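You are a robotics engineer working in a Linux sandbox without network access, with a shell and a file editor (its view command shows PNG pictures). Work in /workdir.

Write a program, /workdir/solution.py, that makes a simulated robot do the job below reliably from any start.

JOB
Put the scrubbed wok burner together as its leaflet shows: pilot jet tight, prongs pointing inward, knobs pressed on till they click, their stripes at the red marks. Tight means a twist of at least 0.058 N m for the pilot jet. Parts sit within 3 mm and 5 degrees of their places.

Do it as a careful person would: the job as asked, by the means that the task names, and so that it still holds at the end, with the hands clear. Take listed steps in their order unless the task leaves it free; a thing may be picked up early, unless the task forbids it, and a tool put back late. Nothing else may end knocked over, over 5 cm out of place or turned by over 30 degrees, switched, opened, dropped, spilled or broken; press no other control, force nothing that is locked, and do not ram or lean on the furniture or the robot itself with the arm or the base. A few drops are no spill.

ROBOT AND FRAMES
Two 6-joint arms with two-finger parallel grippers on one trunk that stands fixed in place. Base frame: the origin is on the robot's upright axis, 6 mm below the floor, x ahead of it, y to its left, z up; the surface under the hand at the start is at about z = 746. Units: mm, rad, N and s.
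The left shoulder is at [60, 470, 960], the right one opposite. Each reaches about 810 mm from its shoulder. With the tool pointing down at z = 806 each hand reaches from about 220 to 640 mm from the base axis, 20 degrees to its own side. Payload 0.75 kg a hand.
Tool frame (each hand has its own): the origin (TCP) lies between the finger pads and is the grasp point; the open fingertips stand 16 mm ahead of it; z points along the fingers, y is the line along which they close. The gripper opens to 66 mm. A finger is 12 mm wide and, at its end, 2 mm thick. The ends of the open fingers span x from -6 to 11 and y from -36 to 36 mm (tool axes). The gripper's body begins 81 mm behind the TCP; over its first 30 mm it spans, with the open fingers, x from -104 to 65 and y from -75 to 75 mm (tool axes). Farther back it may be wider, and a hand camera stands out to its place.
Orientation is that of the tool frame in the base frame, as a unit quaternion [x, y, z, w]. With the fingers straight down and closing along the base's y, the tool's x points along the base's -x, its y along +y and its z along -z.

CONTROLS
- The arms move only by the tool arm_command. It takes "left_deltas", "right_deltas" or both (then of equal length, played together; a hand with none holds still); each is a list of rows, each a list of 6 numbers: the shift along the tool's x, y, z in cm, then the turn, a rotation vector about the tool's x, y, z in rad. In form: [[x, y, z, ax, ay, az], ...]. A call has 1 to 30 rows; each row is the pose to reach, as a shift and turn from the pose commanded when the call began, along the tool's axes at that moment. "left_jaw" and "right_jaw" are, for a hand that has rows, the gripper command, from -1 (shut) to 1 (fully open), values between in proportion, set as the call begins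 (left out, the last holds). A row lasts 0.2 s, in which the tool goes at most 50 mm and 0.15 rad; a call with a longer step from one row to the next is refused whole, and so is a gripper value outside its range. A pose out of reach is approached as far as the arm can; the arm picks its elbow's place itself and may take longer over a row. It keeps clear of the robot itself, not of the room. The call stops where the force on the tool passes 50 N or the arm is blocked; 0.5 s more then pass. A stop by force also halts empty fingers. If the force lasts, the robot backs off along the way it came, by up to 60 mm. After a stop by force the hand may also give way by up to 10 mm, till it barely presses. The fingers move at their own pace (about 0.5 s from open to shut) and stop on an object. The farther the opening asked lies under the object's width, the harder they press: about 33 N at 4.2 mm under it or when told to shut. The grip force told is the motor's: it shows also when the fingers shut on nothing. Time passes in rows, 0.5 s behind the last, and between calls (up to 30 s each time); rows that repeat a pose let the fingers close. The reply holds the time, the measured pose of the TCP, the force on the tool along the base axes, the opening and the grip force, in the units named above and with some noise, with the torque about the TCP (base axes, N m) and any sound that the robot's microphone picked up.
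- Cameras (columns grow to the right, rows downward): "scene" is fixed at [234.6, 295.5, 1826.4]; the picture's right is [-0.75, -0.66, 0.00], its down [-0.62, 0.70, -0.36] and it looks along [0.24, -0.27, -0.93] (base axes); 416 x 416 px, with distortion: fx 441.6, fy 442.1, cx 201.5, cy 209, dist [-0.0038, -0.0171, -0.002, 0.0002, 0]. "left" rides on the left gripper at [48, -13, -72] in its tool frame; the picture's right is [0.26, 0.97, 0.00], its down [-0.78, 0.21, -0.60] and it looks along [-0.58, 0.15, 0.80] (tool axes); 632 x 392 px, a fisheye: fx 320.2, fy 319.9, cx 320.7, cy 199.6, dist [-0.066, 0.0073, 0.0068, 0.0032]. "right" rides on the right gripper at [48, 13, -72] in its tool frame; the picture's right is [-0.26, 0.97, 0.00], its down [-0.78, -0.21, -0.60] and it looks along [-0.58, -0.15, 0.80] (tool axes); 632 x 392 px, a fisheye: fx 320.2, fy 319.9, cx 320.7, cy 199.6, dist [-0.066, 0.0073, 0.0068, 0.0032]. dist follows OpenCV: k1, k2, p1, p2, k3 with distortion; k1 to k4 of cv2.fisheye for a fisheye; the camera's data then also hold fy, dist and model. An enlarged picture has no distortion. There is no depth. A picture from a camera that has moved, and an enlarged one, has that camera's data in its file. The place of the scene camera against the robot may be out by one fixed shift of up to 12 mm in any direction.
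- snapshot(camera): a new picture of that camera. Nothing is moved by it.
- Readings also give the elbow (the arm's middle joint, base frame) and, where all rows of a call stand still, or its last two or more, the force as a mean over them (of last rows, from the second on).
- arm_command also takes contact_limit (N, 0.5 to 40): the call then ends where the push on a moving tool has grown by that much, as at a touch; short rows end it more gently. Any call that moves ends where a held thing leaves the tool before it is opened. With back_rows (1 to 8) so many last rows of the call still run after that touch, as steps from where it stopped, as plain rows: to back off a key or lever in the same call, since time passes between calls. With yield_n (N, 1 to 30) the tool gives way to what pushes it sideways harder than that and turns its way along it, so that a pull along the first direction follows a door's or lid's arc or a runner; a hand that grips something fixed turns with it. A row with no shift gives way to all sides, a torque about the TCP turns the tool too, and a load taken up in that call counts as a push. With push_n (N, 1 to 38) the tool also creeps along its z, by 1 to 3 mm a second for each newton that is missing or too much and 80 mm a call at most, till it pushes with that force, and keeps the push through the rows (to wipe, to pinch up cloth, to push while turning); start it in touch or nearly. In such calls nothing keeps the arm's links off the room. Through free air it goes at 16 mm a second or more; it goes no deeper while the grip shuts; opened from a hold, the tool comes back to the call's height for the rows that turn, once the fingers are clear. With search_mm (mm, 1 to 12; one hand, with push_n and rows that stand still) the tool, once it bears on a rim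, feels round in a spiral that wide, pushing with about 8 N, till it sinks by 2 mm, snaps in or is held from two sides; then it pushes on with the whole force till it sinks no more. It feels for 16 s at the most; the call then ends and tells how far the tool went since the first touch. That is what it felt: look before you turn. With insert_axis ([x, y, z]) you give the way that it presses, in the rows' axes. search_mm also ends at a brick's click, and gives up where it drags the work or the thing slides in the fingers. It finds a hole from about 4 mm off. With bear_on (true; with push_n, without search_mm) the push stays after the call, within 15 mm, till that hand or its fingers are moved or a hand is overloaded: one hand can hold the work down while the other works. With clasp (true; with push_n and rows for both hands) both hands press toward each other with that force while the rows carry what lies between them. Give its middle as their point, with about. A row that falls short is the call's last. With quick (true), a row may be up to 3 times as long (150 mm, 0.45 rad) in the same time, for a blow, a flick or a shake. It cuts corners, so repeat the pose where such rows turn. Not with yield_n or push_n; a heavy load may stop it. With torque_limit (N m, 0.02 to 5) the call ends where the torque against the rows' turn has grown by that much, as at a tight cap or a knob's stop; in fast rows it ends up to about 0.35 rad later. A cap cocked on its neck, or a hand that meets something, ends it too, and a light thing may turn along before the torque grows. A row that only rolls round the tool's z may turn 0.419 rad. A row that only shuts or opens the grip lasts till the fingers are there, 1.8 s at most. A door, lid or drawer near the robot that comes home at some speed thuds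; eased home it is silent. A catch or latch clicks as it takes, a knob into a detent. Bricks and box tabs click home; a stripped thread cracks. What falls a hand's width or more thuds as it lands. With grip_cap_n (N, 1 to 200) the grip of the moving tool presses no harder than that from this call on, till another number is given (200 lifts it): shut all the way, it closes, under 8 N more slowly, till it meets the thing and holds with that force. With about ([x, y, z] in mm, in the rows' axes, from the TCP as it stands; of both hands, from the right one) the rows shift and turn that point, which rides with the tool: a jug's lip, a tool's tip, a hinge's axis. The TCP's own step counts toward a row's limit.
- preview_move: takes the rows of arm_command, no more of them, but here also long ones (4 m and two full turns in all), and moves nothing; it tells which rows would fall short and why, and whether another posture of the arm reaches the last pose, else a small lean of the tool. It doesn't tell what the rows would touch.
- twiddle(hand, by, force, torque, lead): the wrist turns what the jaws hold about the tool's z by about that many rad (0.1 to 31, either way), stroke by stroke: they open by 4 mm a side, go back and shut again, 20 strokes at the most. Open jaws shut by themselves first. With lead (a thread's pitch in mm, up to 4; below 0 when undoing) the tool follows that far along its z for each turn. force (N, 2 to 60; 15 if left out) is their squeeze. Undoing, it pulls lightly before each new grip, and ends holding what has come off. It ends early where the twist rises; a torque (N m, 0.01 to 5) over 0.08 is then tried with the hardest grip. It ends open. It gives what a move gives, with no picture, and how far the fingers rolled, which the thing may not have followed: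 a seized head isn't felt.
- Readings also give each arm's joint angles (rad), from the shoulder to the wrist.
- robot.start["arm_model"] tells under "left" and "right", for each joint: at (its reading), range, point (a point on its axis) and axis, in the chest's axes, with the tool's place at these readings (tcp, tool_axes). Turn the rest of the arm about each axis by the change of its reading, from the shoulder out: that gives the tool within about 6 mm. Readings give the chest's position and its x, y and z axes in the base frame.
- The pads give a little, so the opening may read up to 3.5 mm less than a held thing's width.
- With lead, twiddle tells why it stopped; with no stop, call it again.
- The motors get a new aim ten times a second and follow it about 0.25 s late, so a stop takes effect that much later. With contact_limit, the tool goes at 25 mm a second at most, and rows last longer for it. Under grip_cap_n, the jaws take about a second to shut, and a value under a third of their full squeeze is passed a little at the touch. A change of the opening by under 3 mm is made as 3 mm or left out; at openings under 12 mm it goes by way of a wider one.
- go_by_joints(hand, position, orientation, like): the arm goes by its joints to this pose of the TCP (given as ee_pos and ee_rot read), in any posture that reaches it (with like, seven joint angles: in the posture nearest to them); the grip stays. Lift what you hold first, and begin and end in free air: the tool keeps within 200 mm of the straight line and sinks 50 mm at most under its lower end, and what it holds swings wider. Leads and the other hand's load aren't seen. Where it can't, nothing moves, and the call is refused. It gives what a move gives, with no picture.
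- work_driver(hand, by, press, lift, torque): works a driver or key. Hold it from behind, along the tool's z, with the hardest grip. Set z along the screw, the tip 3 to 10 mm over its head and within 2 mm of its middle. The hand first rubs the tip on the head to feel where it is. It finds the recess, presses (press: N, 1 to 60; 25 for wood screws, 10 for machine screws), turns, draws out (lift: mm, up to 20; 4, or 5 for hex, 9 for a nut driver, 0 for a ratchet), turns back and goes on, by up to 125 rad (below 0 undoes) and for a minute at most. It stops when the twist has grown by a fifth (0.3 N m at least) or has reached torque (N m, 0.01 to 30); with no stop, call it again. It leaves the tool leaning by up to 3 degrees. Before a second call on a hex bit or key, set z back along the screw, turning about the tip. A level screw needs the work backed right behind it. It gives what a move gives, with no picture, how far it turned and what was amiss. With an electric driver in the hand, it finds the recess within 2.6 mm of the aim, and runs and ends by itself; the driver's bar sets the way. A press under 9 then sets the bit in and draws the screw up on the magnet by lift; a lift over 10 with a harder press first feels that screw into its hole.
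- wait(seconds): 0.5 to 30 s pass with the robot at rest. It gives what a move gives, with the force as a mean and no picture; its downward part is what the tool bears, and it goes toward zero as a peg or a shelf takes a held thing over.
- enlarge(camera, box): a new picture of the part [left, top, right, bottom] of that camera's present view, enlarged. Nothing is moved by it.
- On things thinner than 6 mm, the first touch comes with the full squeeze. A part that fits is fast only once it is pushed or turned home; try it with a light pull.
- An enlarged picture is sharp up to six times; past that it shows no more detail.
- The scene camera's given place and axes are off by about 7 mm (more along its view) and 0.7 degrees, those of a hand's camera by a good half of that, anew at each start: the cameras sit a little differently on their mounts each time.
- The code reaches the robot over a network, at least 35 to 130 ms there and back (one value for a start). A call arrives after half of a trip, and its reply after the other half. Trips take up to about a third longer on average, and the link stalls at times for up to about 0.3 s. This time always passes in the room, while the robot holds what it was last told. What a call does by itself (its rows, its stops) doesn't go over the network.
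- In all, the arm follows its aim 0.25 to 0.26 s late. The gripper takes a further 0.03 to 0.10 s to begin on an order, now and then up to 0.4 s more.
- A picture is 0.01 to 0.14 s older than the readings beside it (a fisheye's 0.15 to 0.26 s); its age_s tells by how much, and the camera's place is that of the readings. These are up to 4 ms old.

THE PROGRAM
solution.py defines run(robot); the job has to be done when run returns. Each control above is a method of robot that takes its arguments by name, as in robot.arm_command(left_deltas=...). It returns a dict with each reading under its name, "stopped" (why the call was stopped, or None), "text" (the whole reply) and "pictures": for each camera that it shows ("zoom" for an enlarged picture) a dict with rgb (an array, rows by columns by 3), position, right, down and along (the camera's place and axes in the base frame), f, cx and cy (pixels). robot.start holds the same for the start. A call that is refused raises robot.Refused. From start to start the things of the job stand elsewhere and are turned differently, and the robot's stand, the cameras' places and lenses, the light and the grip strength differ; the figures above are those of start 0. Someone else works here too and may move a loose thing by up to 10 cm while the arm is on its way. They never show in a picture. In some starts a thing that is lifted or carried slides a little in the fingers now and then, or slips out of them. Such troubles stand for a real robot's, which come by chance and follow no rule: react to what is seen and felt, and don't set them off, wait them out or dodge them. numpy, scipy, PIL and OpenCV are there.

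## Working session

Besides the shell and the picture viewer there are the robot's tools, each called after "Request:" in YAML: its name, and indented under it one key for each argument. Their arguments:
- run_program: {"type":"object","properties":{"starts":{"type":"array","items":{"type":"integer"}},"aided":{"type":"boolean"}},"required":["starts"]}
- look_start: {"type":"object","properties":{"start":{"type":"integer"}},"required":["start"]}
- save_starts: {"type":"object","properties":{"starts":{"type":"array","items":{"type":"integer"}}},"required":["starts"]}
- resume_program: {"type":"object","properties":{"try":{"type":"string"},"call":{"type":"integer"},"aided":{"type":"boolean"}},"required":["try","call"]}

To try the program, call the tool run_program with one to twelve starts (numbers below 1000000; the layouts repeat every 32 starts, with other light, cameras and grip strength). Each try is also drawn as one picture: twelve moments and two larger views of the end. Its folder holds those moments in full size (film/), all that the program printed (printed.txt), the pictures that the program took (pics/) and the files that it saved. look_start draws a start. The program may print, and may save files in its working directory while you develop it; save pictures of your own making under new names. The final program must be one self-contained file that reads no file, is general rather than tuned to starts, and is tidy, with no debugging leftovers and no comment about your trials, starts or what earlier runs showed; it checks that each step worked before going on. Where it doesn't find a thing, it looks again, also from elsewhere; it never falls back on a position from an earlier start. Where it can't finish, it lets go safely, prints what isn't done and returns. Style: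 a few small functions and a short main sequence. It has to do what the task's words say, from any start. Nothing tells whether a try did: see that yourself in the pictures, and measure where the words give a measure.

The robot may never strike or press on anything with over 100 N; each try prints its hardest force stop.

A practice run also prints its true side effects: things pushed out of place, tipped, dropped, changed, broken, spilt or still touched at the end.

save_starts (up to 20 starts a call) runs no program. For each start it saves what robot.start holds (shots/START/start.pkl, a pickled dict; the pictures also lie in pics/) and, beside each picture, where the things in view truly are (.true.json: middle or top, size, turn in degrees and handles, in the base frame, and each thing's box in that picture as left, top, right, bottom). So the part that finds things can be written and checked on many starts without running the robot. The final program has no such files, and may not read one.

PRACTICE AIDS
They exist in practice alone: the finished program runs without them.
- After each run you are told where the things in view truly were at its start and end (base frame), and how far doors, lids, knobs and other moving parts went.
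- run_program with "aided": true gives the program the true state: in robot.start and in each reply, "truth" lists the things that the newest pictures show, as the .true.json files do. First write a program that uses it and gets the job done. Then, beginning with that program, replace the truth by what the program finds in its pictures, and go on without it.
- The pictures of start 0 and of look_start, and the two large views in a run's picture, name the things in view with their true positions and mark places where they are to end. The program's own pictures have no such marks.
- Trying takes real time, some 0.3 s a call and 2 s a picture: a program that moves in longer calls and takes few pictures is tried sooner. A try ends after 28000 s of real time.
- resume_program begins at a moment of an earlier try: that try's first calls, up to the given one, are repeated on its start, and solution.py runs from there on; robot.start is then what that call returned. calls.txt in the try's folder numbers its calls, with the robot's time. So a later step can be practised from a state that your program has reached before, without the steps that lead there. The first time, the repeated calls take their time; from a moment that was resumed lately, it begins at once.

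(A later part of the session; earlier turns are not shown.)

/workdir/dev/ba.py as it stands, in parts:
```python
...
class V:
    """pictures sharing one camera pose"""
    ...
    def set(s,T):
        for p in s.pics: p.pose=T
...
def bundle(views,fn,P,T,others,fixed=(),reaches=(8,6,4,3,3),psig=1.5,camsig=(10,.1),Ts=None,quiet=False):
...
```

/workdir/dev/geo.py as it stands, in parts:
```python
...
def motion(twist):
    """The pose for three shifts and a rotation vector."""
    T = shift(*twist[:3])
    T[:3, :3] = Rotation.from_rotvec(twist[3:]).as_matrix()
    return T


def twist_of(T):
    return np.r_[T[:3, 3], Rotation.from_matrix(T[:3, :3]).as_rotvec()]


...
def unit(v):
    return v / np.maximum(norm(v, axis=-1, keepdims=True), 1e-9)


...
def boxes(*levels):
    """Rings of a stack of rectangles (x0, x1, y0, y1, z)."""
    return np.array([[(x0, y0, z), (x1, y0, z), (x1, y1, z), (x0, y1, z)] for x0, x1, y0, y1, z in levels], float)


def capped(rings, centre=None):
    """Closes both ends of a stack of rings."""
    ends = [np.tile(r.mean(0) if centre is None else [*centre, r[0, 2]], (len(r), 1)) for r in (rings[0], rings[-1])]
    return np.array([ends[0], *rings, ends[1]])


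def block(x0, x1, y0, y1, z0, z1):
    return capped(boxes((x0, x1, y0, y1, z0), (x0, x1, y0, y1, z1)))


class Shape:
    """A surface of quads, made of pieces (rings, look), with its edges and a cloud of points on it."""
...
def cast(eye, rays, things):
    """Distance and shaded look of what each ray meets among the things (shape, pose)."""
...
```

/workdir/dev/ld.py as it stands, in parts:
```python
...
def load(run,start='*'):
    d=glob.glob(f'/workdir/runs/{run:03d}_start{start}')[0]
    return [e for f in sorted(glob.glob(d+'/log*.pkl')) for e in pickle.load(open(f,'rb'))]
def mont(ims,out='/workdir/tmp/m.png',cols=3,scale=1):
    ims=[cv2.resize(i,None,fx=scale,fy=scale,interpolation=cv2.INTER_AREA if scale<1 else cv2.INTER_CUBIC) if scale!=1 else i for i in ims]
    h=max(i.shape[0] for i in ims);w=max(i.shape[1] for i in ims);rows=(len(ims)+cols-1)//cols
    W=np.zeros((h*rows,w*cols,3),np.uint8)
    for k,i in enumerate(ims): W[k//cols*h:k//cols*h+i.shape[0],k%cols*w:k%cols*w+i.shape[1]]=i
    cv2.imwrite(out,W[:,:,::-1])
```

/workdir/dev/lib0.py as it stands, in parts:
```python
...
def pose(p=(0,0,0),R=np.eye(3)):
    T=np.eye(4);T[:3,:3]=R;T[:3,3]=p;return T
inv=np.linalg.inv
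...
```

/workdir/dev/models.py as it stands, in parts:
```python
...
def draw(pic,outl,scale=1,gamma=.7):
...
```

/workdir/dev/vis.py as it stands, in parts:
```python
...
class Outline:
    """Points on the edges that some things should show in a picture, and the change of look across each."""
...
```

```bash
cd /workdir/dev; cat ba.py; cat t5.py; cat t6.py; cat ld.py; cat e7.py
```

```text
from models import *
from ld import *
import time,json,os
np.set_printoptions(suppress=True,linewidth=200,precision=2)
def reading(s):
    n=s['hand'];T=shift(*s[n+'_ee_pos']);T[:3,:3]=Rotation.from_quat(s[n+'_ee_rot']).as_matrix();return T
class V:
    """pictures sharing one camera pose"""
    def __init__(s,*es):
        e=s.e=es[0];s.pics=[Picture(x['pic']) for x in es];s.pic=s.pics[0];s.hand=e['cam']!='scene'
        if s.hand: s.CT=inv(s.pic.given)@reading(e);s.f=finger(e[e['hand']+'_opening'],3)
    def masks(s): return [(s.f,s.pic.pose@s.CT)] if s.hand else []
    def set(s,T):
        for p in s.pics: p.pose=T
def lock(v,things,others,reach=40,yaws=(-7,-4,-1,2,5),base=None,k=0,sigma=(15,.1)):
    pic=v.pics[k];best=(-1,None);base=pic.given if base is None else base
    c=apply(things[0][1],things[0][0].middle)
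    for y in (yaws if v.hand else (0,)):
        pic.pose=about(c,turn('z',y*DEG))@base
        o=Outline(pic,things,others,v.masks(),120)
        if len(o.points)<10: continue
        d,sc=o.slide(reach*max(1,int(pic.focus[0]/400)),2*max(1,int(pic.focus[0]/500)))
        pic.pose=pic.pose@motion(np.r_[0,0,0,np.array([d[1],-d[0],0])/pic.focus[0]])
        for rs in ((16,10),(10,6),(5,3)):
            M,score,cov=fit([pic],things,others,v.masks(),sigma=sigma,reaches=rs,count=300);pic.pose=inv(M)@pic.pose
        if score>best[0]: best=(score,pic.pose)
    if best[1] is not None: v.set(best[1])
    return best[0]
def bundle(views,fn,P,T,others,fixed=(),reaches=(8,6,4,3,3),psig=1.5,camsig=(10,.1),Ts=None,quiet=False):
    P=dict(P);keys=[k for k in P if k not in fixed];n=len(keys)
    for reach in reaches:
        sh=fn(**P);dE=np.array([(fn(**{**P,k:P[k]+.01}).edges-sh.edges)*100 for k in keys])
        data=[]
        for vi,v in enumerate(views):
          data.append([])
          for pic in v.pics:
            if Ts is not None: T=Ts[vi]
            o=Outline(pic,[(sh,T)],others,v.masks(),700)
            if len(o.points)<10: continue
            p=apply(inv(T),o.points);a=sh.edges[:,0];d=sh.edges[:,1]-a
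            f=np.clip(((p[:,None]-a)*d).sum(2)/np.maximum((d*d).sum(1),1e-9),0,1)
            k=norm(a+f[...,None]*d-p[:,None],axis=2).argmin(1);f=f[np.arange(len(p)),k]
            dP=(dE[:,k,0]*(1-f)[:,None]+dE[:,k,1]*f[:,None])@T[:3,:3].T
            data[-1].append((o,dP,*o.peaks(o.points,reach*(max(1,pic.focus[0]/800) if v.hand else 1))))
        x=np.zeros(n);xs=np.zeros((len(views),6));pr=np.diag(np.repeat(camsig,6//len(camsig))**-2.)
        for width0 in np.geomspace(reach/2,max(reach/5,.7),5):
            A=np.eye(n)/psig**2;b=-A@x;keep=[];sc=[]
            for i,(v,dds) in enumerate(zip(views,data)):
                if not dds: keep.append(None);sc.append(0);continue
                piv=dds[0][0].points.mean(0);H=pr.copy();g=-pr@xs[i];G=np.zeros((6,n))
                for o,dP,places,st in dds:
                    pic=o.picture;width=width0*(max(1,pic.focus[0]/800) if v.hand else 1)
                    p=apply(about(piv,motion(xs[i])),o.points+np.tensordot(x,dP,1));now=pic.project(p)
                    slope=np.stack([((pic.project(p+.01*e)-now)*o.normal).sum(1)*100 for e in np.eye(3)],1)
                    J=np.c_[slope,np.cross(p-piv,slope)];K=np.einsum('kij,ij->ik',dP,slope)
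                    gap=places-(now*o.normal).sum(1)[:,None];w=st*np.exp(-gap**2/(2*width**2));w*=(o.weight/(w.sum(1)+.15)/(4*width**2))[:,None]
                    W=w.sum(1)[:,None];r=(w*gap).sum(1)
                    H+=J.T@(J*W);G+=J.T@(K*W);g+=J.T@r;A+=K.T@(K*W);b+=K.T@r
                sc.append(o.weight@(st*np.exp(-gap**2/4.5)).max(1)/o.weight.sum())
                Hi=inv(H);A-=G.T@Hi@G;b-=G.T@Hi@g;keep.append((Hi,G,g))
            dx=np.linalg.solve(A,b);x+=dx
            for i,kk in enumerate(keep):
                if kk: xs[i]+=kk[0]@(kk[2]-kk[1]@dx)
        for k,d in zip(keys,x): P[k]+=d
        for v,dds,xi in zip(views,data,xs):
            if dds: v.set(inv(about(dds[0][0].points.mean(0),motion(xi)))@v.pic.pose)
    sd=np.sqrt(np.diag(inv(A)))
    if not quiet: print('scores',np.array(sc));print(' '.join(f'{k}={P[k]:.2f}({s:.2f})' for k,s in zip(keys,sd)))
    return P
def getP():
    return json.load(open('P.json')) if os.path.exists('P.json') else P0
def putP(n,p):
    P=getP();P[n]=p;json.dump(P,open('P.json','w'))
B1=shift(548,9,757+45)@turn('z',-2*DEG)@shift(17.5)
from ba import *
import lib0,sys
from scipy.optimize import least_squares
S=[l for l in load(12) if l['tag']=='shot'];be=[(bench(42),B1)]
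hv=pickle.load(open('hv12.pkl','rb'));scene=hv.pop();cal={}
def pred(hand,T,G,x):
    return about(B1[:3,3],motion(x[12:18]))@lib0.fk(hand,lib0.ik(hand,T)+x[:6])@motion(x[6:12])@inv(T)@G
for hand in ('left','right'):
    D=[h for h in hv if h[0]==hand]
    def res(x):
        d=np.array([twist_of(shift(0,0,-150)@inv(pred(hand,T,G,x))@C@shift(0,0,150)) for _,T,G,C in D])/[.5,.5,.5,.004,.004,.004]
        return np.r_[d.ravel(),x[:6]/.04,x[6:9]/3,x[9:12]/.01,x[12:15]/5,x[15:18]/[.003,.003,.01]]
    s=least_squares(res,np.zeros(18),loss='soft_l1');r=s.fun[:6*len(D)].reshape(-1,6);cal[hand]=s.x
    print(hand,'rms mm',r[:,:3].std(0)*.5,'deg',r[:,3:].std(0)*.004/DEG,'dq',s.x[:6]/DEG,'tool',s.x[6:9],s.x[9:12]/DEG,'W',s.x[12:15],s.x[15:]/DEG)
pickle.dump((cal,scene),open('cal12.pkl','wb'))
from ba import *
import lib0,sys
S=[l for l in load(12) if l['tag']=='shot'];be=[(bench(45),B1)]
cal,scene=pickle.load(open('cal12.pkl','rb'))
def pred(e):
    h=e['hand'];x=cal[h];T=reading(e)
    return about(B1[:3,3],motion(x[12:18]))@lib0.fk(h,lib0.ik(h,T)+x[:6])@motion(x[6:12])@inv(T)@Picture(e['pic']).given
items=dict(inner=('inner burner',shift(506,-155,757),['R']),crown=('flame crown',shift(651,-164,757),['R','H','rs']),ring=('burner ring',shift(656,-299,757),['R','H']),flame=('flame ring',shift(512,-280,757),['R','H']),
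 guard=('wind guard',shift(586,264,757),['H']),prong=('wok prong',shift(443,191,757)@turn('z',-2*DEG)@shift(-17.5),['H','hz']),
 knob=('gas knob',shift(342,-279,745)@turn('z',(120+90)*DEG),['R']),jet=('pilot jet',None,['H']))
ims=[]
for k in sys.argv[1:]:
    name,T,fixed=items[k];fn=globals()[k];P=getP()[k] if set(getP()[k])==set(P0[k]) and not os.environ.get('FRESH') else P0[k]
    vs=[V(S[i+1]) for i in range(len(S)) if S[i]['what']==name and S[i]['pic'].get('model')=='fisheye']
    for v in vs: v.set(pred(v.e))
    sc=V([e for e in S if e['what']==name and e['cam']=='scene'][0]);sc.set(scene);sh=fn(**P)
    if T is None:
        c=[shift(394,-170,764)@turn('z',y*DEG)@turn('y',90*DEG)@turn('z',r*DEG)@shift(z=-20) for y in range(0,360,20) for r in (0,30)]
        r=[fit([v.pic for v in vs],[(sh,T)],sigma=(4,.2),reaches=(50,30,15,8),count=100) for T in c];i=np.argmax([x[1] for x in r]);T=r[i][0]@c[i]
    M,s,_=fit([v.pic for v in vs+[sc]],[(sh,T)],be,sigma=(3,3,3,.01,.01,.1) if k!='jet' else (3,.2),reaches=(30,20,12,8));print(k,'moved',(M@T)[:3,3]-T[:3,3],s);T=M@T
    P=bundle(vs+[sc],fn,P,T,[],fixed=fixed,psig=1.,reaches=[float(x) for x in os.environ.get('RE','14,10,8,6,4,3,2,2').split(',')],camsig=(1,.005))
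    putP(k,P);sh=fn(**P)
    ims+=[draw(v.pic,[Outline(v.pic,[(sh,T)],[],v.masks())]) for v in vs]
mont(ims,cols=4 if len(ims)>6 else 3,scale=.75 if len(ims)>6 else 1)
import pickle,glob,numpy as np,cv2
def load(run,start='*'):
    d=glob.glob(f'/workdir/runs/{run:03d}_start{start}')[0]
    return [e for f in sorted(glob.glob(d+'/log*.pkl')) for e in pickle.load(open(f,'rb'))]
def mont(ims,out='/workdir/tmp/m.png',cols=3,scale=1):
    ims=[cv2.resize(i,None,fx=scale,fy=scale,interpolation=cv2.INTER_AREA if scale<1 else cv2.INTER_CUBIC) if scale!=1 else i for i in ims]
    h=max(i.shape[0] for i in ims);w=max(i.shape[1] for i in ims);rows=(len(ims)+cols-1)//cols
    W=np.zeros((h*rows,w*cols,3),np.uint8)
    for k,i in enumerate(ims): W[k//cols*h:k//cols*h+i.shape[0],k%cols*w:k%cols*w+i.shape[1]]=i
    cv2.imwrite(out,W[:,:,::-1])
def run(robot):
    np.set_printoptions(suppress=True,linewidth=200,precision=1)
    R=Arm(robot,'right')
    for P,tl in (([430,10,900],tool(50,40,0)),([430,10,900],tool(50,15,0))):
        R.jump(pose(P,tl),quiet=True);R.go(R.cmd,hold=2,quiet=True)
        print(R.last['right_joint angles'])
        for tag,row in (('trans',[0,0,.03,0,0,0]),('tinyrot',[0,0,.03,0,1e-9,0]),('rot',[0,0,0,0,1e-3,0]),('tinytrans',[0,0,1e-4,0,0,0])):
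            Q=[]
            for k in range(10):
                r=robot.arm_command(right_deltas=[[v*(-1)**k for v in row]]);Q.append(np.delete(r['right_joint angles'],2)-ik('right',R.cmd))
            print(tag);print(np.round(np.array(Q).T[2:]*1e3).astype(int))
```

```bash
cd /workdir; cat dev/P.json; echo; cat dev/e6.py; cat shots/1/pics/*scene*.true.json | head -c 5000; ls shots/1 shots/1/pics; ls runs/012_start1 | head -40; cat tmp/tab.py
```

```text
{"body": {"fz": 1, "r0": 73, "r1": 77, "r2": 75.5, "rz1": 5.5, "rz": 7, "c0": 27, "c1": 31, "c2": 29.5, "cz1": 6.5, "cz": 8, "mr": 8.7, "mz": 18, "mz1": 16.5, "mr2": 7.2, "mh": 3.8, "sx": -64, "sf": 6, "sfz": 2.8, "sr": 3, "sz": 12.3, "sz1": 10.6, "sr2": 2, "kx": -131, "ky": 50, "kr": 11, "kz": 3.2, "ksr": 2.9, "ksz": 14.4, "ksz1": 13.3, "ksr2": 2.1, "R": 101, "a": 14.6, "b": 10.6, "ai": 10.6, "bi": 6.6, "oz": 16, "tx0": -110.2, "tx1": -103, "tw": 4.3}, "inner": {"r": 15.926375148700929, "z1": 19.737152560359274, "z2": 34.14674467711279, "R": 21, "H": 39.71856467774172, "ri": 11.842645401190417, "c": 0.970624896475638}, "crown": {"rs": 12, "z1": 7.358522439236028, "R": 21, "z2": 18.45240925475387, "H": 23, "r3": 16.473904462816517, "z3": 22.17321081841857, "r4": 9.0, "z4": 22.5}, "ring": {"ri": 32.00624544766042, "R": 53, "z1": 23.989589362068468, "z2": 26.028151086983456, "rl": 35.89343062852439, "z3": 31.617217552481065, "H": 33, "ci": 1.7536742644997638, "co": 2.164756070958725}, "flame": {"ri": 36.81184254705106, "R": 53, "z1": 12.765749481682043, "r2": 50.64075695591899, "H": 16, "ci": 1.9497102586493045, "co": 0.2622527666170624}, "guard": {"ri": 78.35234404904068, "R": 81.74915151854383, "H": 46, "ci": 1.6447575780044013, "rb": 78.6531597747736, "Rb": 81.623967789411, "zb": 45.5}, "jet": {"R": 7.469858526990361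, "z1": 11.556356259686234, "h": 7.540510800000893, "z2": 29.838507722610668, "z3": 34.903719371965984, "h2": 3.0155704125190863, "rn": 3.9077694238385994, "z4": 38.988611238499395, "rt": 2.144814630164514, "H": 40, "rb": 3.2135643649029695}, "knob": {"R": 18, "z1": 11.799727838064449, "fa": 17.891690796463458, "fb": 6.139377297047378, "H": 29.121443859337205, "ta": 18.22028077690135, "tb": 4.848360146601322, "s0": 2.573681595178487, "s1": 18.310386981727415, "sw": 1.5650337532467717, "fz": 12.0}, "prong": {"a": 9.650476369598811, "t": 5.730859428597748, "z1": 54.819659803334226, "x2": 44.90060676632387, "z2": 54.81721343713643, "z3": 63.99573843464794, "x4": 0.056960857173177434, "H": 82, "ha": 14.54501420622276, "hb": 10.60321807078391, "hi": 10.432717525320971, "hj": 6.469215777542508, "hz": 14}}
def run(robot):
    try: main(robot)
    finally: save()
def fpx(c,p):
    d=np.array(p)-c['position'];x,y,z=d@c['right'],d@c['down'],d@c['along'];r=np.hypot(x,y);t=np.arctan2(r,z);k=c['dist']
    t=t*(1+k[0]*t**2+k[1]*t**4+k[2]*t**6+k[3]*t**8)
    return c['cx']+c['f']*t*x/r,c['cy']+c['fy']*t*y/r
def main(robot):
    np.set_printoptions(suppress=True,linewidth=200,precision=1)
    T={t['name']:t for t in robot.start['truth']}
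    L=Arm(robot,'left');R=Arm(robot,'right')
    home={A.n:pose([250,-400*SIDE[A.n],1000],tool(0,0)) for A in (L,R)}
    for A in (L,R): A.jump(home[A.n],quiet=True)
    for A in (L,R):
        A.jump(pose([300,-250*SIDE[A.n],880],tool(0,-25)),quiet=True)
        for j in (1,.4,-.2,-1,1):
            A.go(A.cmd,jaw=j,hold=4,quiet=True);A.shot();LOG[-1]['what']='finger';A.shot([130,10,510,390]);LOG[-1]['what']='finger'
        A.jump(home[A.n],quiet=True)
    b=pose(T['wok burner body']['centre'],rz(np.radians(T['wok burner body']['yaw']+90)))@pose([18,0,2])
    at=lambda *p:(b@[*p,1])[:3]
    c0=R.shot(cam='scene');LOG[-1]['what']='scene'
    def szoom(name,p,h):
        c=c0;d=np.array(p)-c['position'];u,v=c['cx']+c['f']*d@c['right']/(d@c['along']),c['cy']+c['f']*d@c['down']/(d@c['along'])
        R.shot([u-h,v-h,u+h,v+h],'scene');LOG[-1]['what']=name
    szoom('scene',at(-25,0,0),75)
    for p in ((60,60),(60,-60),(-100,60),(-100,-60),(0,0),(-120,260)): szoom('scene',at(*p,0),35)
    for n in T:
        if 'board' not in n and 'body' not in n and 'leaf' not in n: szoom(n,T[n]['centre'],45 if 'guard' in n else 35)
    def view(A,name,p,size,views):
        for az,tilt,roll,dist in views:
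            Rm=tool(az,tilt,roll);C=pose(R=Rm)@camtool(A.n)
            d=C[:3,:3]@[0,-.17,1];d/=np.linalg.norm(d)
            G=pose(np.array(p)-d*dist-C[:3,3],Rm);H=G.copy();H[2,3]=max(930,G[2,3])
            if not ok(A.n,G) or not ok(A.n,H): print('no',name,az,tilt);continue
            A.jump(H,quiet=True);A.go(pose([0,0,15])@G,quiet=True,hold=2)
            c=A.shot();LOG[-1]['what']=name;u,v=fpx(c,p);h=max(55,320*size/2/dist+30)
            A.shot([max(u-h,0),max(v-h,0),u+h,v+h]);LOG[-1]['what']=name
            A.go(H,quiet=True)
    V=lambda az,d:[(az,32,0,d+25),(az+40,10,0,d),(az+5,25,160,d)]
    view(R,'stud',at(-65,0,8),25,V(30,150)+[(60,25,0,170)])
    view(R,'main',at(0,0,12),66,V(45,165)+[(45,20,0,260),(20,10,0,260)])
    view(R,'shaft',at(-132,-50,8),30,V(10,150)+[(10,30,0,230)])
    view(R,'socket',at(-74,-74,10),45,V(20,150))
    for n,s in [('inner burner',50),('flame crown',50),('burner ring',110),('flame ring',110),('pilot jet',45),('gas knob',45)]:
        view(R,n,T[n]['centre'],s,V(20,175 if s>100 else 155))
    R.jump(home['right'],quiet=True)
    view(L,'wind guard',T['wind guard']['centre'],165,[(-10,10,0,260),(-20,25,160,220),(-10,25,0,300)])
    view(L,'wok prong',T['wok prong']['centre'],95,[(-5,30,0,230),(60,15,0,220),(85,20,0,240),(-10,25,160,190)])
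    view(L,'main',at(0,0,12),66,[(-45,30,0,200),(-45,15,0,260),(-20,10,0,260),(-50,40,160,220)])
    view(L,'socket',at(-74,74,10),45,[(-45,30,0,170),(-70,10,0,150),(-40,25,160,150)])
    L.jump(home['left'],quiet=True)
    def step(tag,q,hold=0,n=1,**kw):
        a=ik('right',R.cmd)
        Ts=[fk('right',a+(q-a)*k/n) for k in list(range(1,n+1))+[n]*hold]
        Ds=[inv(R.cmd)@X for X in Ts]
        R.last=robot.arm_command(right_deltas=[list(D[:3,3]/10)+list(Rot.from_matrix(D[:3,:3]).as_rotvec()) for D in Ds],**kw);R.cmd=Ts[-1];R.log(tag)
        r=np.delete(R.last['right_joint angles'],2)
        print(tag,'err',np.round((r-q)*1e3),'pos',(R.read()[:3,3]-P0)@rz(q[0]),'F',np.array(R.last['right_wrist_force'])@rz(q[0]),R.last['stopped'] or '')
    P0=at(-135,0,45)
    R.jump(pose(P0+[0,0,80],tool(50,40,0)),quiet=True);R.go(pose(P0,tool(50,40,0)),jaw=-1,quiet=True,hold=2)
    q=ik('right',R.cmd)
    for j in (4,3):
        for d in (4,4,4,4,4,-4,-4,-4,-4,-4,-4,4): q=q+np.eye(6)[j]*d*1e-3;step(f'j{j} {d}',q)
    for k in range(22):
        step('down',ik('right',pose([0,0,-4])@R.cmd))
        if R.last['right_wrist_force'][2]>30 or R.last['stopped']: break
    for k in range(10): step('up',ik('right',pose([0,0,5])@R.cmd))
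    print(robot.preview_move(right_deltas=[[0,0,-5,0,0,0],[0,0,40,0,0,0]])['text'][-500:])
    R.go(pose([0,0,60])@R.cmd)
{"time_s": 0.0, "things": [{"name": "inner burner", "centre": [506.0, -155.0, 777.0], "size": [42.0, 42.0, 40.0], "yaw": -92.0, "tilt": 0, "foot_top_z": [757.0, 797.0], "box": [205, 156, 222, 176]}, {"name": "flame crown", "centre": [651.0, -164.0, 769.0], "size": [42.0, 42.0, 23.0], "yaw": 26.0, "tilt": 0, "foot_top_z": [757.0, 780.0], "box": [161, 130, 177, 146]}, {"name": "burner ring", "centre": [656.0, -299.0, 774.0], "size": [106.0, 106.0, 33.0], "yaw": 84.0, "tilt": 0, "foot_top_z": [757.0, 790.0], "box": [176, 81, 216, 119]}, {"name": "flame ring", "centre": [512.0, -280.0, 765.0], "size": [106.0, 106.0, 16.0], "yaw": -92.0, "tilt": 0, "foot_top_z": [757.0, 773.0], "box": [217, 114, 257, 151]}, {"name": "wind guard", "centre": [586.0, 264.0, 780.0], "size": [162.0, 162.0, 46.0], "yaw": 170.0, "tilt": 0, "foot_top_z": [757.0, 803.0], "box": [47, 248, 122, 321]}, {"name": "wok prong", "centre": [448.0, 347.0, 798.0], "size": [12.0, 55.0, 82.0], "yaw": -92.0, "tilt": 0, "foot_top_z": [757.0, 839.0], "box": [96, 340, 123, 360]}, {"name": "wok prong", "centre": [446.0, 295.0, 798.0], "size": [12.0, 55.0, 82.0], "yaw": -92.0, "tilt": 0, "foot_top_z": [757.0, 839.0], "box": [112, 320, 137, 341]}, {"name": "wok prong", "centre": [445.0, 243.0, 798.0], "size": [12.0, 55.0, 82.0], "yaw": -92.0, "tilt": 0, "foot_top_z": [757.0, 839.0], "box": [127, 300, 152, 321]}, {"name": "wok prong", "centre": [443.0, 191.0, 798.0], "size": [12.0, 55.0, 82.0], "yaw": -92.0, "tilt": 0, "foot_top_z": [757.0, 839.0], "box": [141, 281, 166, 302]}, {"name": "pilot jet", "centre": [396.0, -173.0, 765.0], "size": [15.0, 15.0, 40.0], "yaw": 48.0, "tilt": 90, "foot_top_z": [757.0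, 772.0], "box": [245, 180, 262, 188]}, {"name": "gas knob", "centre": [405.0, -238.0, 772.0], "size": [36.0, 38.0, 30.0], "yaw": -106.0, "tilt": 0, "foot_top_z": [757.0, 787.0], "box": [256, 154, 271, 171]}, {"name": "gas knob", "centre": [342.0, -279.0, 760.0], "size": [36.0, 38.0, 30.0], "yaw": 120.0, "tilt": 0, "foot_top_z": [745.0, 775.0], "box": [284, 159, 300, 174]}, {"name": "wok burner body", "centre": [548.0, 9.0, 789.0], "size": [220.0, 285.0, 63.0], "yaw": -92.0, "tilt": 0, "foot_top_z": [757.0, 820.0], "box": [93, 145, 227, 277]}, {"name": "burner board", "centre": [555.0, 9.0, 758.0], "size": [740.0, 340.0, 26.0], "yaw": -92.0, "tilt": 0, "foot_top_z": [745.0, 771.0], "box": [11, 77, 289, 378]}]}shots/1:
pics
start.pkl

shots/1/pics:
000_left.json
000_left.png
000_left.true.json
000_right.json
000_right.png
000_right.true.json
000_scene.json
000_scene.png
000_scene.true.json
calls.txt
film
film.png
log00000.pkl
log00025.pkl
log00050.pkl
log00075.pkl
log00100.pkl
log00125.pkl
log00150.pkl
log00175.pkl
log00200.pkl
log00225.pkl
log00250.pkl
log00275.pkl
pics
printed.txt
solution.py
import json,glob,collections
rows=collections.defaultdict(list)
for s in range(32):
    seen={}
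    for c in ['scene','left','right']:
        try: t=json.load(open(f'shots/{s}/pics/000_{c}.true.json'))
        except Exception as e: continue
        for th in t['things']:
            seen[(th['name'],tuple(th['centre']))]=th
    for k,th in seen.items():
        rows[th['name']].append((s,th))
for n,l in rows.items():
    print(n)
    for s,th in l:
        if n=='wok prong' and s>3: continue
        print('  ',s,th['centre'],th['size'],th['yaw'],th['tilt'],th['foot_top_z'],{k:v for k,v in th.items() if k not in('name','centre','size','yaw','tilt','foot_top_z','box')} or '')
```

View /workdir/start0/pics/000_scene.png

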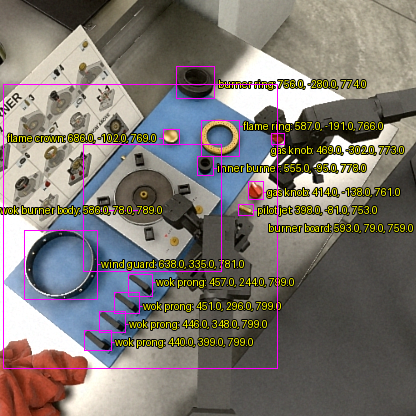

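```bash
cd /workdir; python3 - <<'E'
import json
for s in range(32):
    seen={}
    for c in ['scene','left','right']:
        t=json.load(open(f'shots/{s}/pics/000_{c}.true.json'))
        for th in t['things']: seen[(th['name'],tuple(th['centre']))]=th
    o=[]
    for n in ['wok burner body','inner burner','flame crown','burner ring','flame ring','wind guard','pilot jet','gas knob']:
        for th in seen.values():
            if th['name']==n: o.append('%4d,%4d'%tuple(th['centre'][:2])+('t%-2d'%th['tilt'] if th['tilt'] and n!='pilot jet' else '   ')+('y%4d'%th['yaw'] if n in('wok burner body',) else ''))
    print('%2d'%s,'|'.join(o))
E
cd dev; cat > v4.py <<'E'
from ba import *
S=[l for l in load(12) if l['tag']=='shot']
mont([(255*(S[i]['pic']['rgb']/255.)**.6).astype('u1') for i in (11,13,15,17,1,10)],cols=3)
E
OMP_NUM_THREADS=1 python3 v4.py
```

```text
 0  586,  78   y -84| 555, -95   | 686,-102   | 756,-280t13| 587,-191   | 638, 335   | 398, -81   | 414,-138   | 469,-302   
 1  548,   9   y -92| 506,-155   | 651,-164   | 656,-299   | 512,-280   | 586, 264   | 396,-173   | 405,-238   | 342,-279   
 2  553, -19   y -94| 483,-188   | 682,-189   | 657,-375   | 514,-317   | 648, 225   | 419,-140   | 321,-194   | 361,-382t37
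 3  544, -22   y -96| 458,-170   | 606,-209   | 688,-350   | 566,-312   | 648, 219   | 354,-174   | 312,-195   | 310,-274t122
 4  537,  34   y -92| 494,-130   | 605,-127   | 715,-322t10| 500,-255   | 563, 264   | 349,-160   | 402,-197   | 353,-261t35
 5  526,  29   y -88| 461,-169   | 620,-133   | 692,-296   | 506,-262   | 566, 290   | 313, -37   | 316,-232   | 380,-271   
 6  609,  41   y -96| 556,-119   | 682,-117   | 685,-229   | 554,-245   | 673, 307   | 508,-141   | 363,-172   | 405,-241t29
 7  560,  38   y -85| 505,-157   | 605,-143   | 742,-242   | 559,-254   | 617, 294   | 389,-139   | 429,-212   | 403,-293   
 8  606,  27   y -87| 520,-137   | 696,-161   | 745,-261   | 593,-264   | 661, 291   | 422, -57   | 415,-247   | 463,-306   
 9  602,  17   y -97| 540,-154   | 610,-137   | 674,-284   | 540,-268   | 661, 243   | 393,-157   | 397,-228t34| 379,-302   
10  552,  79   y -95| 480,-112   | 540,-132   | 690,-277t13| 501,-245   | 653, 321   | 402,-109   | 313,-151   | 411,-187   
11  544, -54   y -94| 495,-215   | 631,-255   | 666,-399   | 510,-428t12| 591, 196   | 379,-174   | 375,-223   | 442,-311   
12  535,  60   y -93| 490,-103   | 568,-124   | 646,-270   | 494,-228   | 626, 306   | 330, -36   | 397,-169   | 388,-290   
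13  594,  27   y -87| 563,-151   | 685,-154   | 743,-306   | 581,-264   | 632, 301   | 406,-171   | 478,-214   | 413,-292t90
14  557,  78   y -85| 472, -90   | 685,-108   | 696,-275   | 557,-213   | 567, 350   | 388,-112   | 426,-222   | 413,-299t23
15  564,  40   y -91| 525,-125   | 607,-144   | 694,-335t14| 534,-250   | 646, 289   | 339,-164   | 411,-195   | 401,-264   
16  563,  15   y -90| 494,-168   | 587,-161   | 705,-319   | 533,-275   | 596, 267   | 367,-190   | 338,-288   | 416,-335   
17  568,  66   y -87| 540,-101   | 661, -89   | 699,-267   | 556,-225   | 635, 320   | 373, -87   | 406,-186t31| 408,-315t24
18  537, -48   y -94| 464,-200   | 662,-223   | 648,-391   | 491,-335   | 632, 197   | 322,-112   | 367,-236   | 330,-370   
19  551,  16   y -94| 502,-146   | 657,-207   | 647,-329   | 503,-271   | 647, 260   | 321, -85   | 333,-220   | 313,-284   
20  534,   9   y -87| 504,-147   | 600,-195   | 693,-311   | 527,-356   | 585, 296   | 447,-129   | 342,-191   | 370,-301t26
21  542, -18   y -90| 504,-183   | 653,-188   | 658,-379   | 534,-285   | 595, 235   | 400,-186   | 340,-250   | 344,-330   
22  528,  37   y -84| 510,-140   | 582,-142   | 691,-325t13| 531,-254   | 582, 294   | 412,-170   | 330,-195   | 415,-360t28
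23  543,  32   y -91| 501,-156   | 669,-165   | 697,-339t11| 508,-327   | 628, 280   | 361, -14   | 331,-175   | 410,-281   
24  523, 103   y -87| 495, -64   | 624, -58   | 689,-193   | 519,-236   | 568, 360   | 342, -96   | 336,-164   | 355,-285   
25  548,   8   y -94| 496,-176   | 642,-199   | 692,-336   | 537,-324   | 646, 252   | 343,-107   | 323,-261   | 397,-296   
26  549,  63   y -88| 518,-103   | 693,-111   | 688,-213   | 542,-194   | 619, 316   | 406, -85   | 353,-205   | 511,-290   
27  630,-108   y -93| 583,-271   | 724,-293   | 772,-422   | 597,-364   | 682, 146   | 443,-301   | 489,-377   | 416,-392   
28  582,  52   y -87| 521,-108   | 689,-119   | 736,-255   | 570,-293   | 649, 306   | 397, -16   | 446,-151   | 400,-267   
29  552, 129   y -84| 533, -39   | 608, -66   | 746,-208t13| 588,-197   | 561, 424   | 342,  11   | 394,-112   | 371,-174   
30  613,  41   y -87| 557,-152   | 637,-148   | 741,-281   | 603,-251   | 654, 337   | 436, -74   | 454,-263t27| 511,-350t29
31  591, -76   y -87| 518,-234   | 731,-220   | 730,-415   | 590,-338   | 629, 162   | 452,-237   | 390,-308   | 401,-367   
```

View /workdir/tmp/m.png

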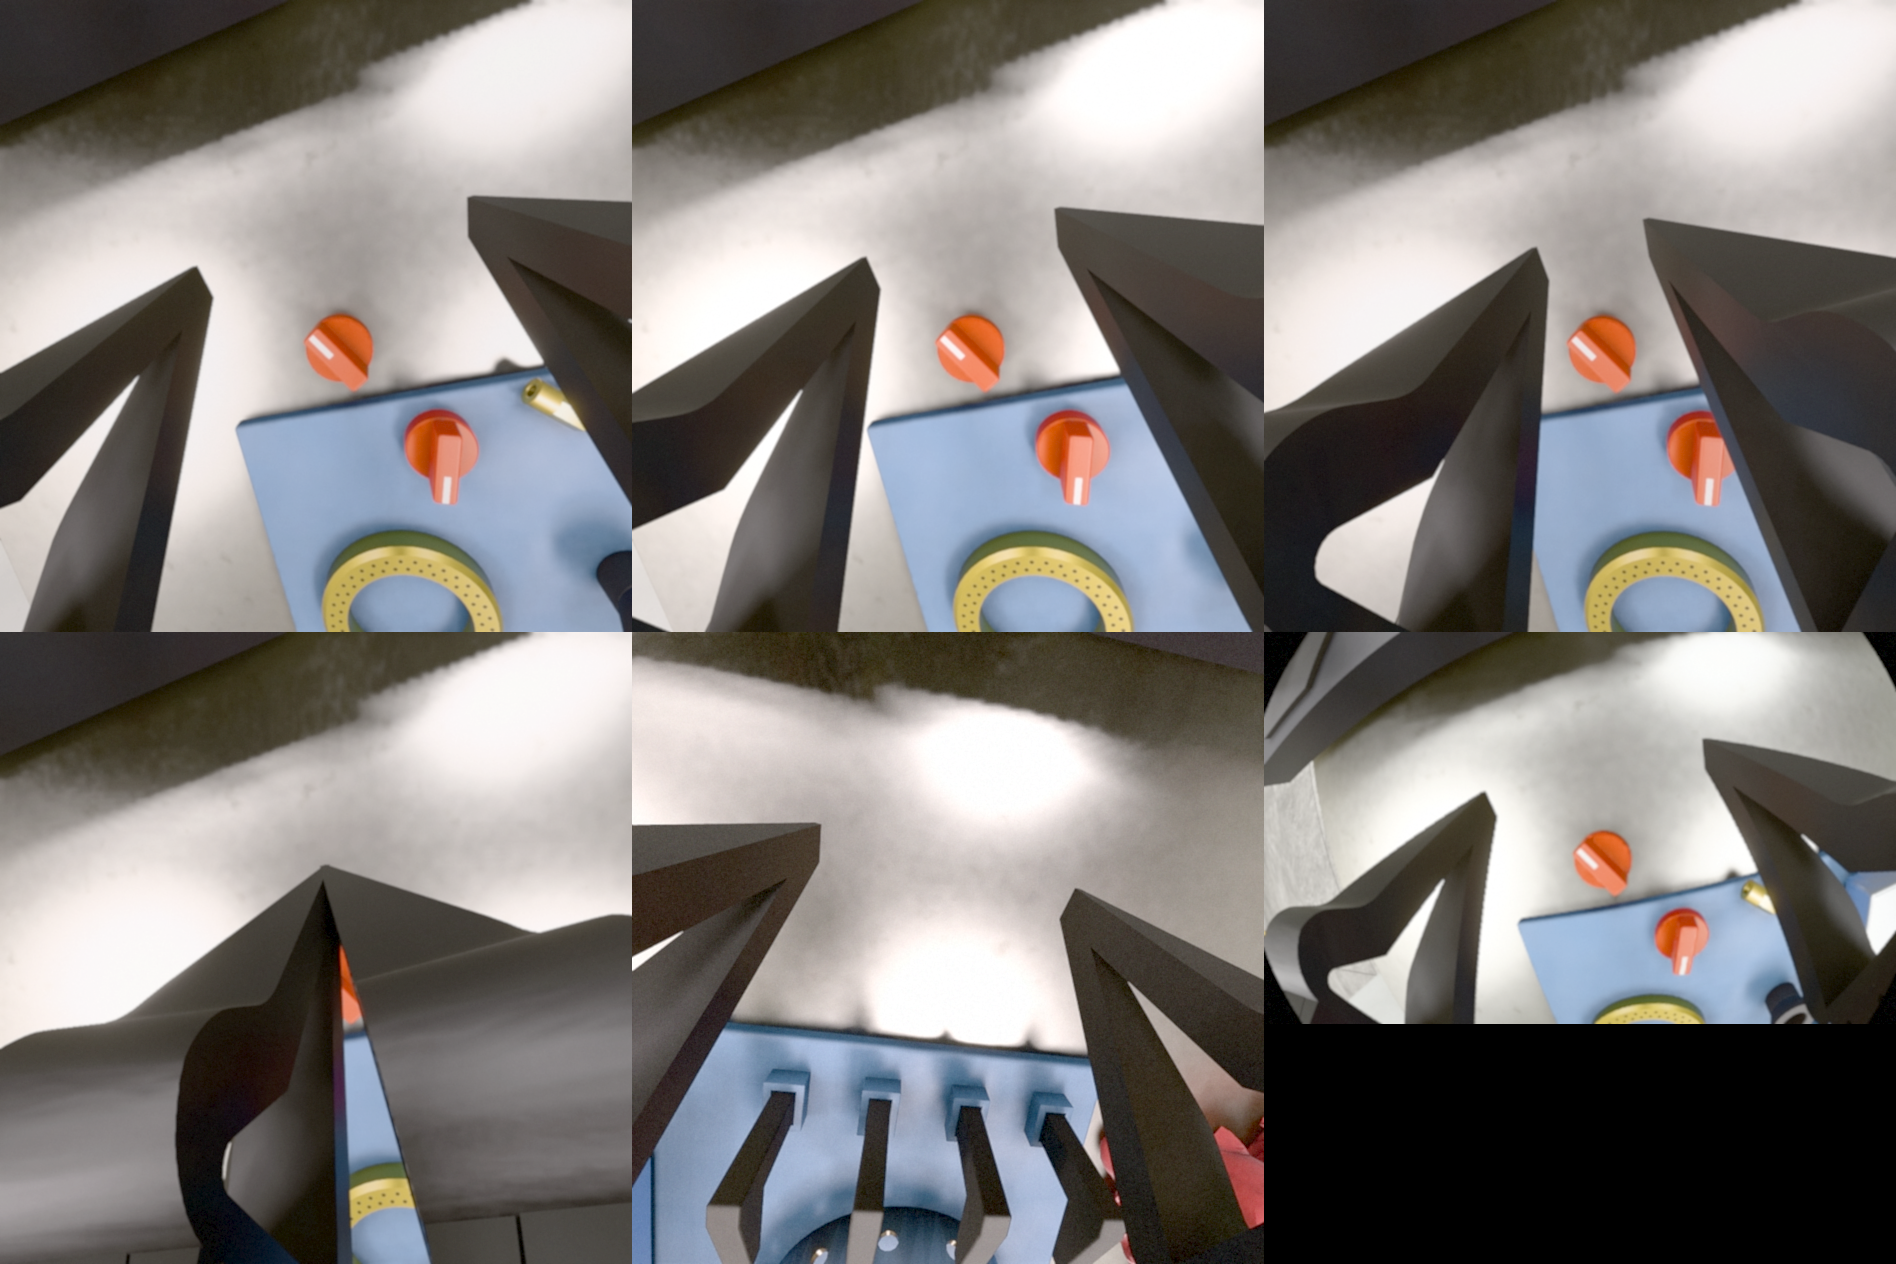

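```bash
cd /workdir/dev; cat > t7.py <<'E'
from ba import *
def fing(a0,a1,a2,t,b0,b1,b2,bi,bo,i0,op=66):
    r=np.array([[(b0,bi,-25),(b1,bi,-25),(b2,bo,-25),(b0,bo,-25)],[(a0,i0,16),(a1,i0,16),(a2,t,16),(a0,t,16)]])+[0,op/2,0]
    r=capped(r)
    return Shape((r,(0,0,0)),((r*[1,-1,1])[:,::-1],(0,0,0)))
back=Shape((block(-40,40,30,70,-70,-20),IRON),(block(-40,40,-70,-30,-70,-20),IRON))
class FV(V):
    def masks(s): return [(back,np.eye(4))]
vs=[]
for st in range(32):
    d=pickle.load(open(f'../shots/{st}/start.pkl','rb'))
    for h in ('left','right'):
        v=FV(dict(d,pic=d['pictures'][h],cam=h,hand=h));v.set(inv(v.CT));vs.append(v)
S=[l for l in load(12) if l['tag']=='shot']
for i in (1,11):
    v=FV(S[i]);v.set(inv(v.CT));vs.append(v)
G=np.array([twist_of(v.pic.pose) for v in vs]);print(G[0:64:2].mean(0),G[0:64:2].std(0),G[1:64:2].mean(0))
P=dict(a0=-1,a1=6,a2=6,t=1.5,b0=-21,b1=23,b2=23,bi=3,bo=19,i0=0)
for it in range(4):
    sh=fing(**P);sc=[]
    for v in vs:
        v.set(inv(v.CT))
        M,s,_=fit(v.pics,[(sh,np.eye(4))],masks=v.masks(),pivot=v.pic.pose[:3,3],sigma=(4,.005),reaches=(30,20,10,5,3));v.set(inv(M)@v.pic.pose);sc.append(s)
    D=np.array([twist_of(v.pic.pose@v.CT) for v in vs]);print(np.sort(sc)[:8],np.mean(sc));print('mean',D.mean(0)*[1,1,1,57,57,57],'sd',D.std(0)*[1,1,1,57,57,57])
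    for v in vs: v.set(inv(motion(D.mean(0)*[1,0,0,1,1,1]))@v.pic.pose)
    P=bundle(vs,fing,P,np.eye(4),[],fixed=['i0'],camsig=(1,.001),reaches=(8,4,3),quiet=True);print({k:round(x,2) for k,x in P.items()})
sh=fing(**P)
mont([draw(v.pic,[Outline(v.pic,[(sh,np.eye(4))],[],v.masks())]) for v in vs[-4:]],cols=2)
E
OMP_NUM_THREADS=1 python3 t7.py
```

```text
[ 48.06 -13.56 -72.07  -0.54  -0.42   1.26] [0.34 0.19 0.28 0.   0.   0.  ] [ 48.17  11.88 -73.28  -0.45  -0.58   1.76]
[0.31 0.37 0.4  0.4  0.4  0.41 0.42 0.45] 0.5208575430765929
mean [-1.64  1.19 -0.15 -0.01 -0.02 -0.  ] sd [3.2  2.8  3.41 0.12 0.05 0.16]
{'a0': np.float64(-1.47), 'a1': np.float64(8.75), 'a2': np.float64(8.1), 't': np.float64(2.07), 'b0': np.float64(-15.07), 'b1': np.float64(20.78), 'b2': np.float64(16.77), 'bi': np.float64(3.4), 'bo': np.float64(18.6), 'i0': 0}
[0.47 0.53 0.69 0.73 0.73 0.74 0.76 0.77] 0.8398700418017081
mean [-0.01  1.07  0.57 -0.01 -0.   -0.02] sd [3.36 2.79 3.74 0.12 0.1  0.2 ]
{'a0': np.float64(-1.43), 'a1': np.float64(8.8), 'a2': np.float64(8.15), 't': np.float64(2.04), 'b0': np.float64(-15.14), 'b1': np.float64(20.83), 'b2': np.float64(16.58), 'bi': np.float64(3.47), 'bo': np.float64(19.05), 'i0': 0}
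[0.5  0.52 0.6  0.69 0.73 0.73 0.74 0.76] 0.8375173203040656
mean [ 0.04  1.06  0.53 -0.01 -0.01 -0.01] sd [3.34 2.78 3.67 0.12 0.1  0.2 ]
{'a0': np.float64(-1.43), 'a1': np.float64(8.81), 'a2': np.float64(8.22), 't': np.float64(1.86), 'b0': np.float64(-15.08), 'b1': np.float64(20.84), 'b2': np.float64(16.41), 'bi': np.float64(3.43), 'bo': np.float64(19.51), 'i0': 0}
[0.59 0.7  0.7  0.74 0.74 0.74 0.76 0.76] 0.8445459173673471
mean [ 0.02  1.09  0.69 -0.02 -0.   -0.01] sd [3.35 2.82 3.78 0.12 0.1  0.2 ]
{'a0': np.float64(-1.43), 'a1': np.float64(8.81), 'a2': np.float64(8.25), 't': np.float64(1.75), 'b0': np.float64(-15.1), 'b1': np.float64(20.85), 'b2': np.float64(16.3), 'bi': np.float64(3.45), 'bo': np.float64(19.8), 'i0': 0}
```

View /workdir/tmp/m.png

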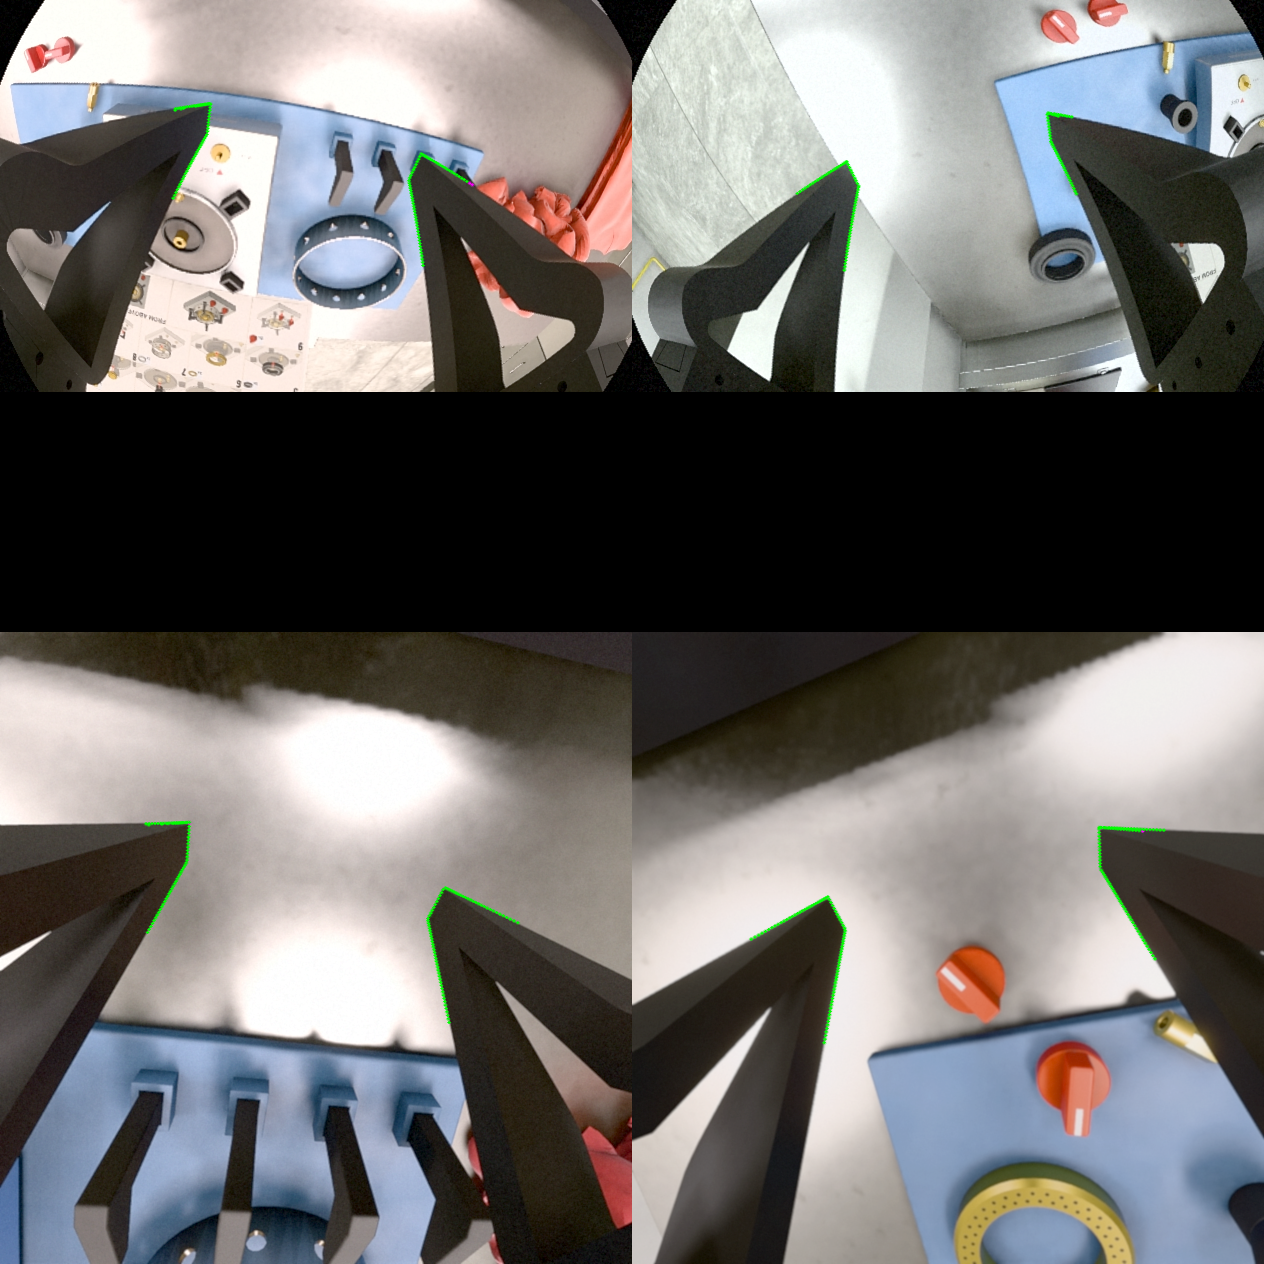

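```bash
cd /workdir/dev; cat > t8.py <<'E'
from ba import *
def fing(op,a0=-1.43,a1=8.8,a2=8.2,t=1.8,b0=-15.1,b1=20.85,b2=16.3,bi=3.45,bo=19.7,i0=0):
    r=np.array([[(b0,bi,-25),(b1,bi,-25),(b2,bo,-25),(b0,bo,-25)],[(a0,i0,16),(a1,i0,16),(a2,t,16),(a0,t,16)]])+[0,op/2,0]
    r=capped(r)
    return Shape((r,(0,0,0)),((r*[1,-1,1])[:,::-1],(0,0,0)))
def mask(op):
    lv=[(-32,36,5,42,-75),(-25,31,4,36,-44),(-23,30,3.5,32,-36),(-16,23,3,21,-24)]
    r=capped(boxes(*lv))+[0,op/2,0]
    return Shape((r,IRON),((r*[1,-1,1])[:,::-1],IRON))
S=[l for l in load(12) if l['tag']=='shot'];ims=[];I4=np.eye(4)
for i in (0,2,4,6,10,12,14,16):
    v=V(S[i],S[i+1]);op=S[i][S[i]['hand']+'_opening'];f=[(fing(op),I4)];m=[(mask(op),I4)]
    if i%10==0:
        v.set(inv(v.CT));M,s,_=fit(v.pics,f,masks=m,pivot=v.pic.pose[:3,3],sigma=(4,.005),reaches=(30,20,10,5,3));C=inv(M)@v.pic.pose
    v.set(C);print(op,end=' ')
    for sg in (1,-1):
        other=[(Shape((block(-50,50,*sorted((-sg*.01,-sg*80)),-60,30),IRON)),I4)]
    M,s,_=fit(v.pics[1:],f,masks=m,pivot=np.array([3,0,16]),sigma=(4,.0001),reaches=(10,5,3));print(M[:3,3],s)
    p=v.pic;u=np.stack(np.meshgrid(np.arange(0,632,2),np.arange(0,392,2)),2).reshape(-1,1,2).astype('f8')
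    K=np.array([[p.focus[0],0,p.centre[0]],[0,p.focus[1],p.centre[1]],[0,0,1]]);x=cv2.fisheye.undistortPoints(u,K,np.array(p.fisheye))[:,0]
    rays=unit(np.c_[x,np.ones(len(x))])@C[:3,:3].T;d=np.isfinite(cast(C[:3,3],rays,f+m)[0]).reshape(196,316).astype('u1')
    I=draw(p,[]);d=cv2.resize(d,(632,392));I[...,1][d>0]=np.minimum(I[...,1][d>0].astype(int)+50,255);ims.append(I)
mont(ims,cols=2)
E
OMP_NUM_THREADS=1 python3 t8.py
```

```text
66.0 [-0.01  0.02  0.03] 0.839794719263495
45.9 [ 0.25 -0.11 -0.49] 0.8545922865372955
26.0 [ 0.6  -0.21 -0.84] 0.8315319521694824
0.0 [-0.13 -0.02 -0.05] 0.542179756065077
66.0 [-0.08 -0.01  0.16] 0.8673201136072619
45.9 [ 0.29  0.07 -0.31] 0.8623744205697993
26.0 [ 0.53  0.18 -1.1 ] 0.8547566505211458
0.0 [-0.47 -0.04  0.01] 0.7358680941066571
```

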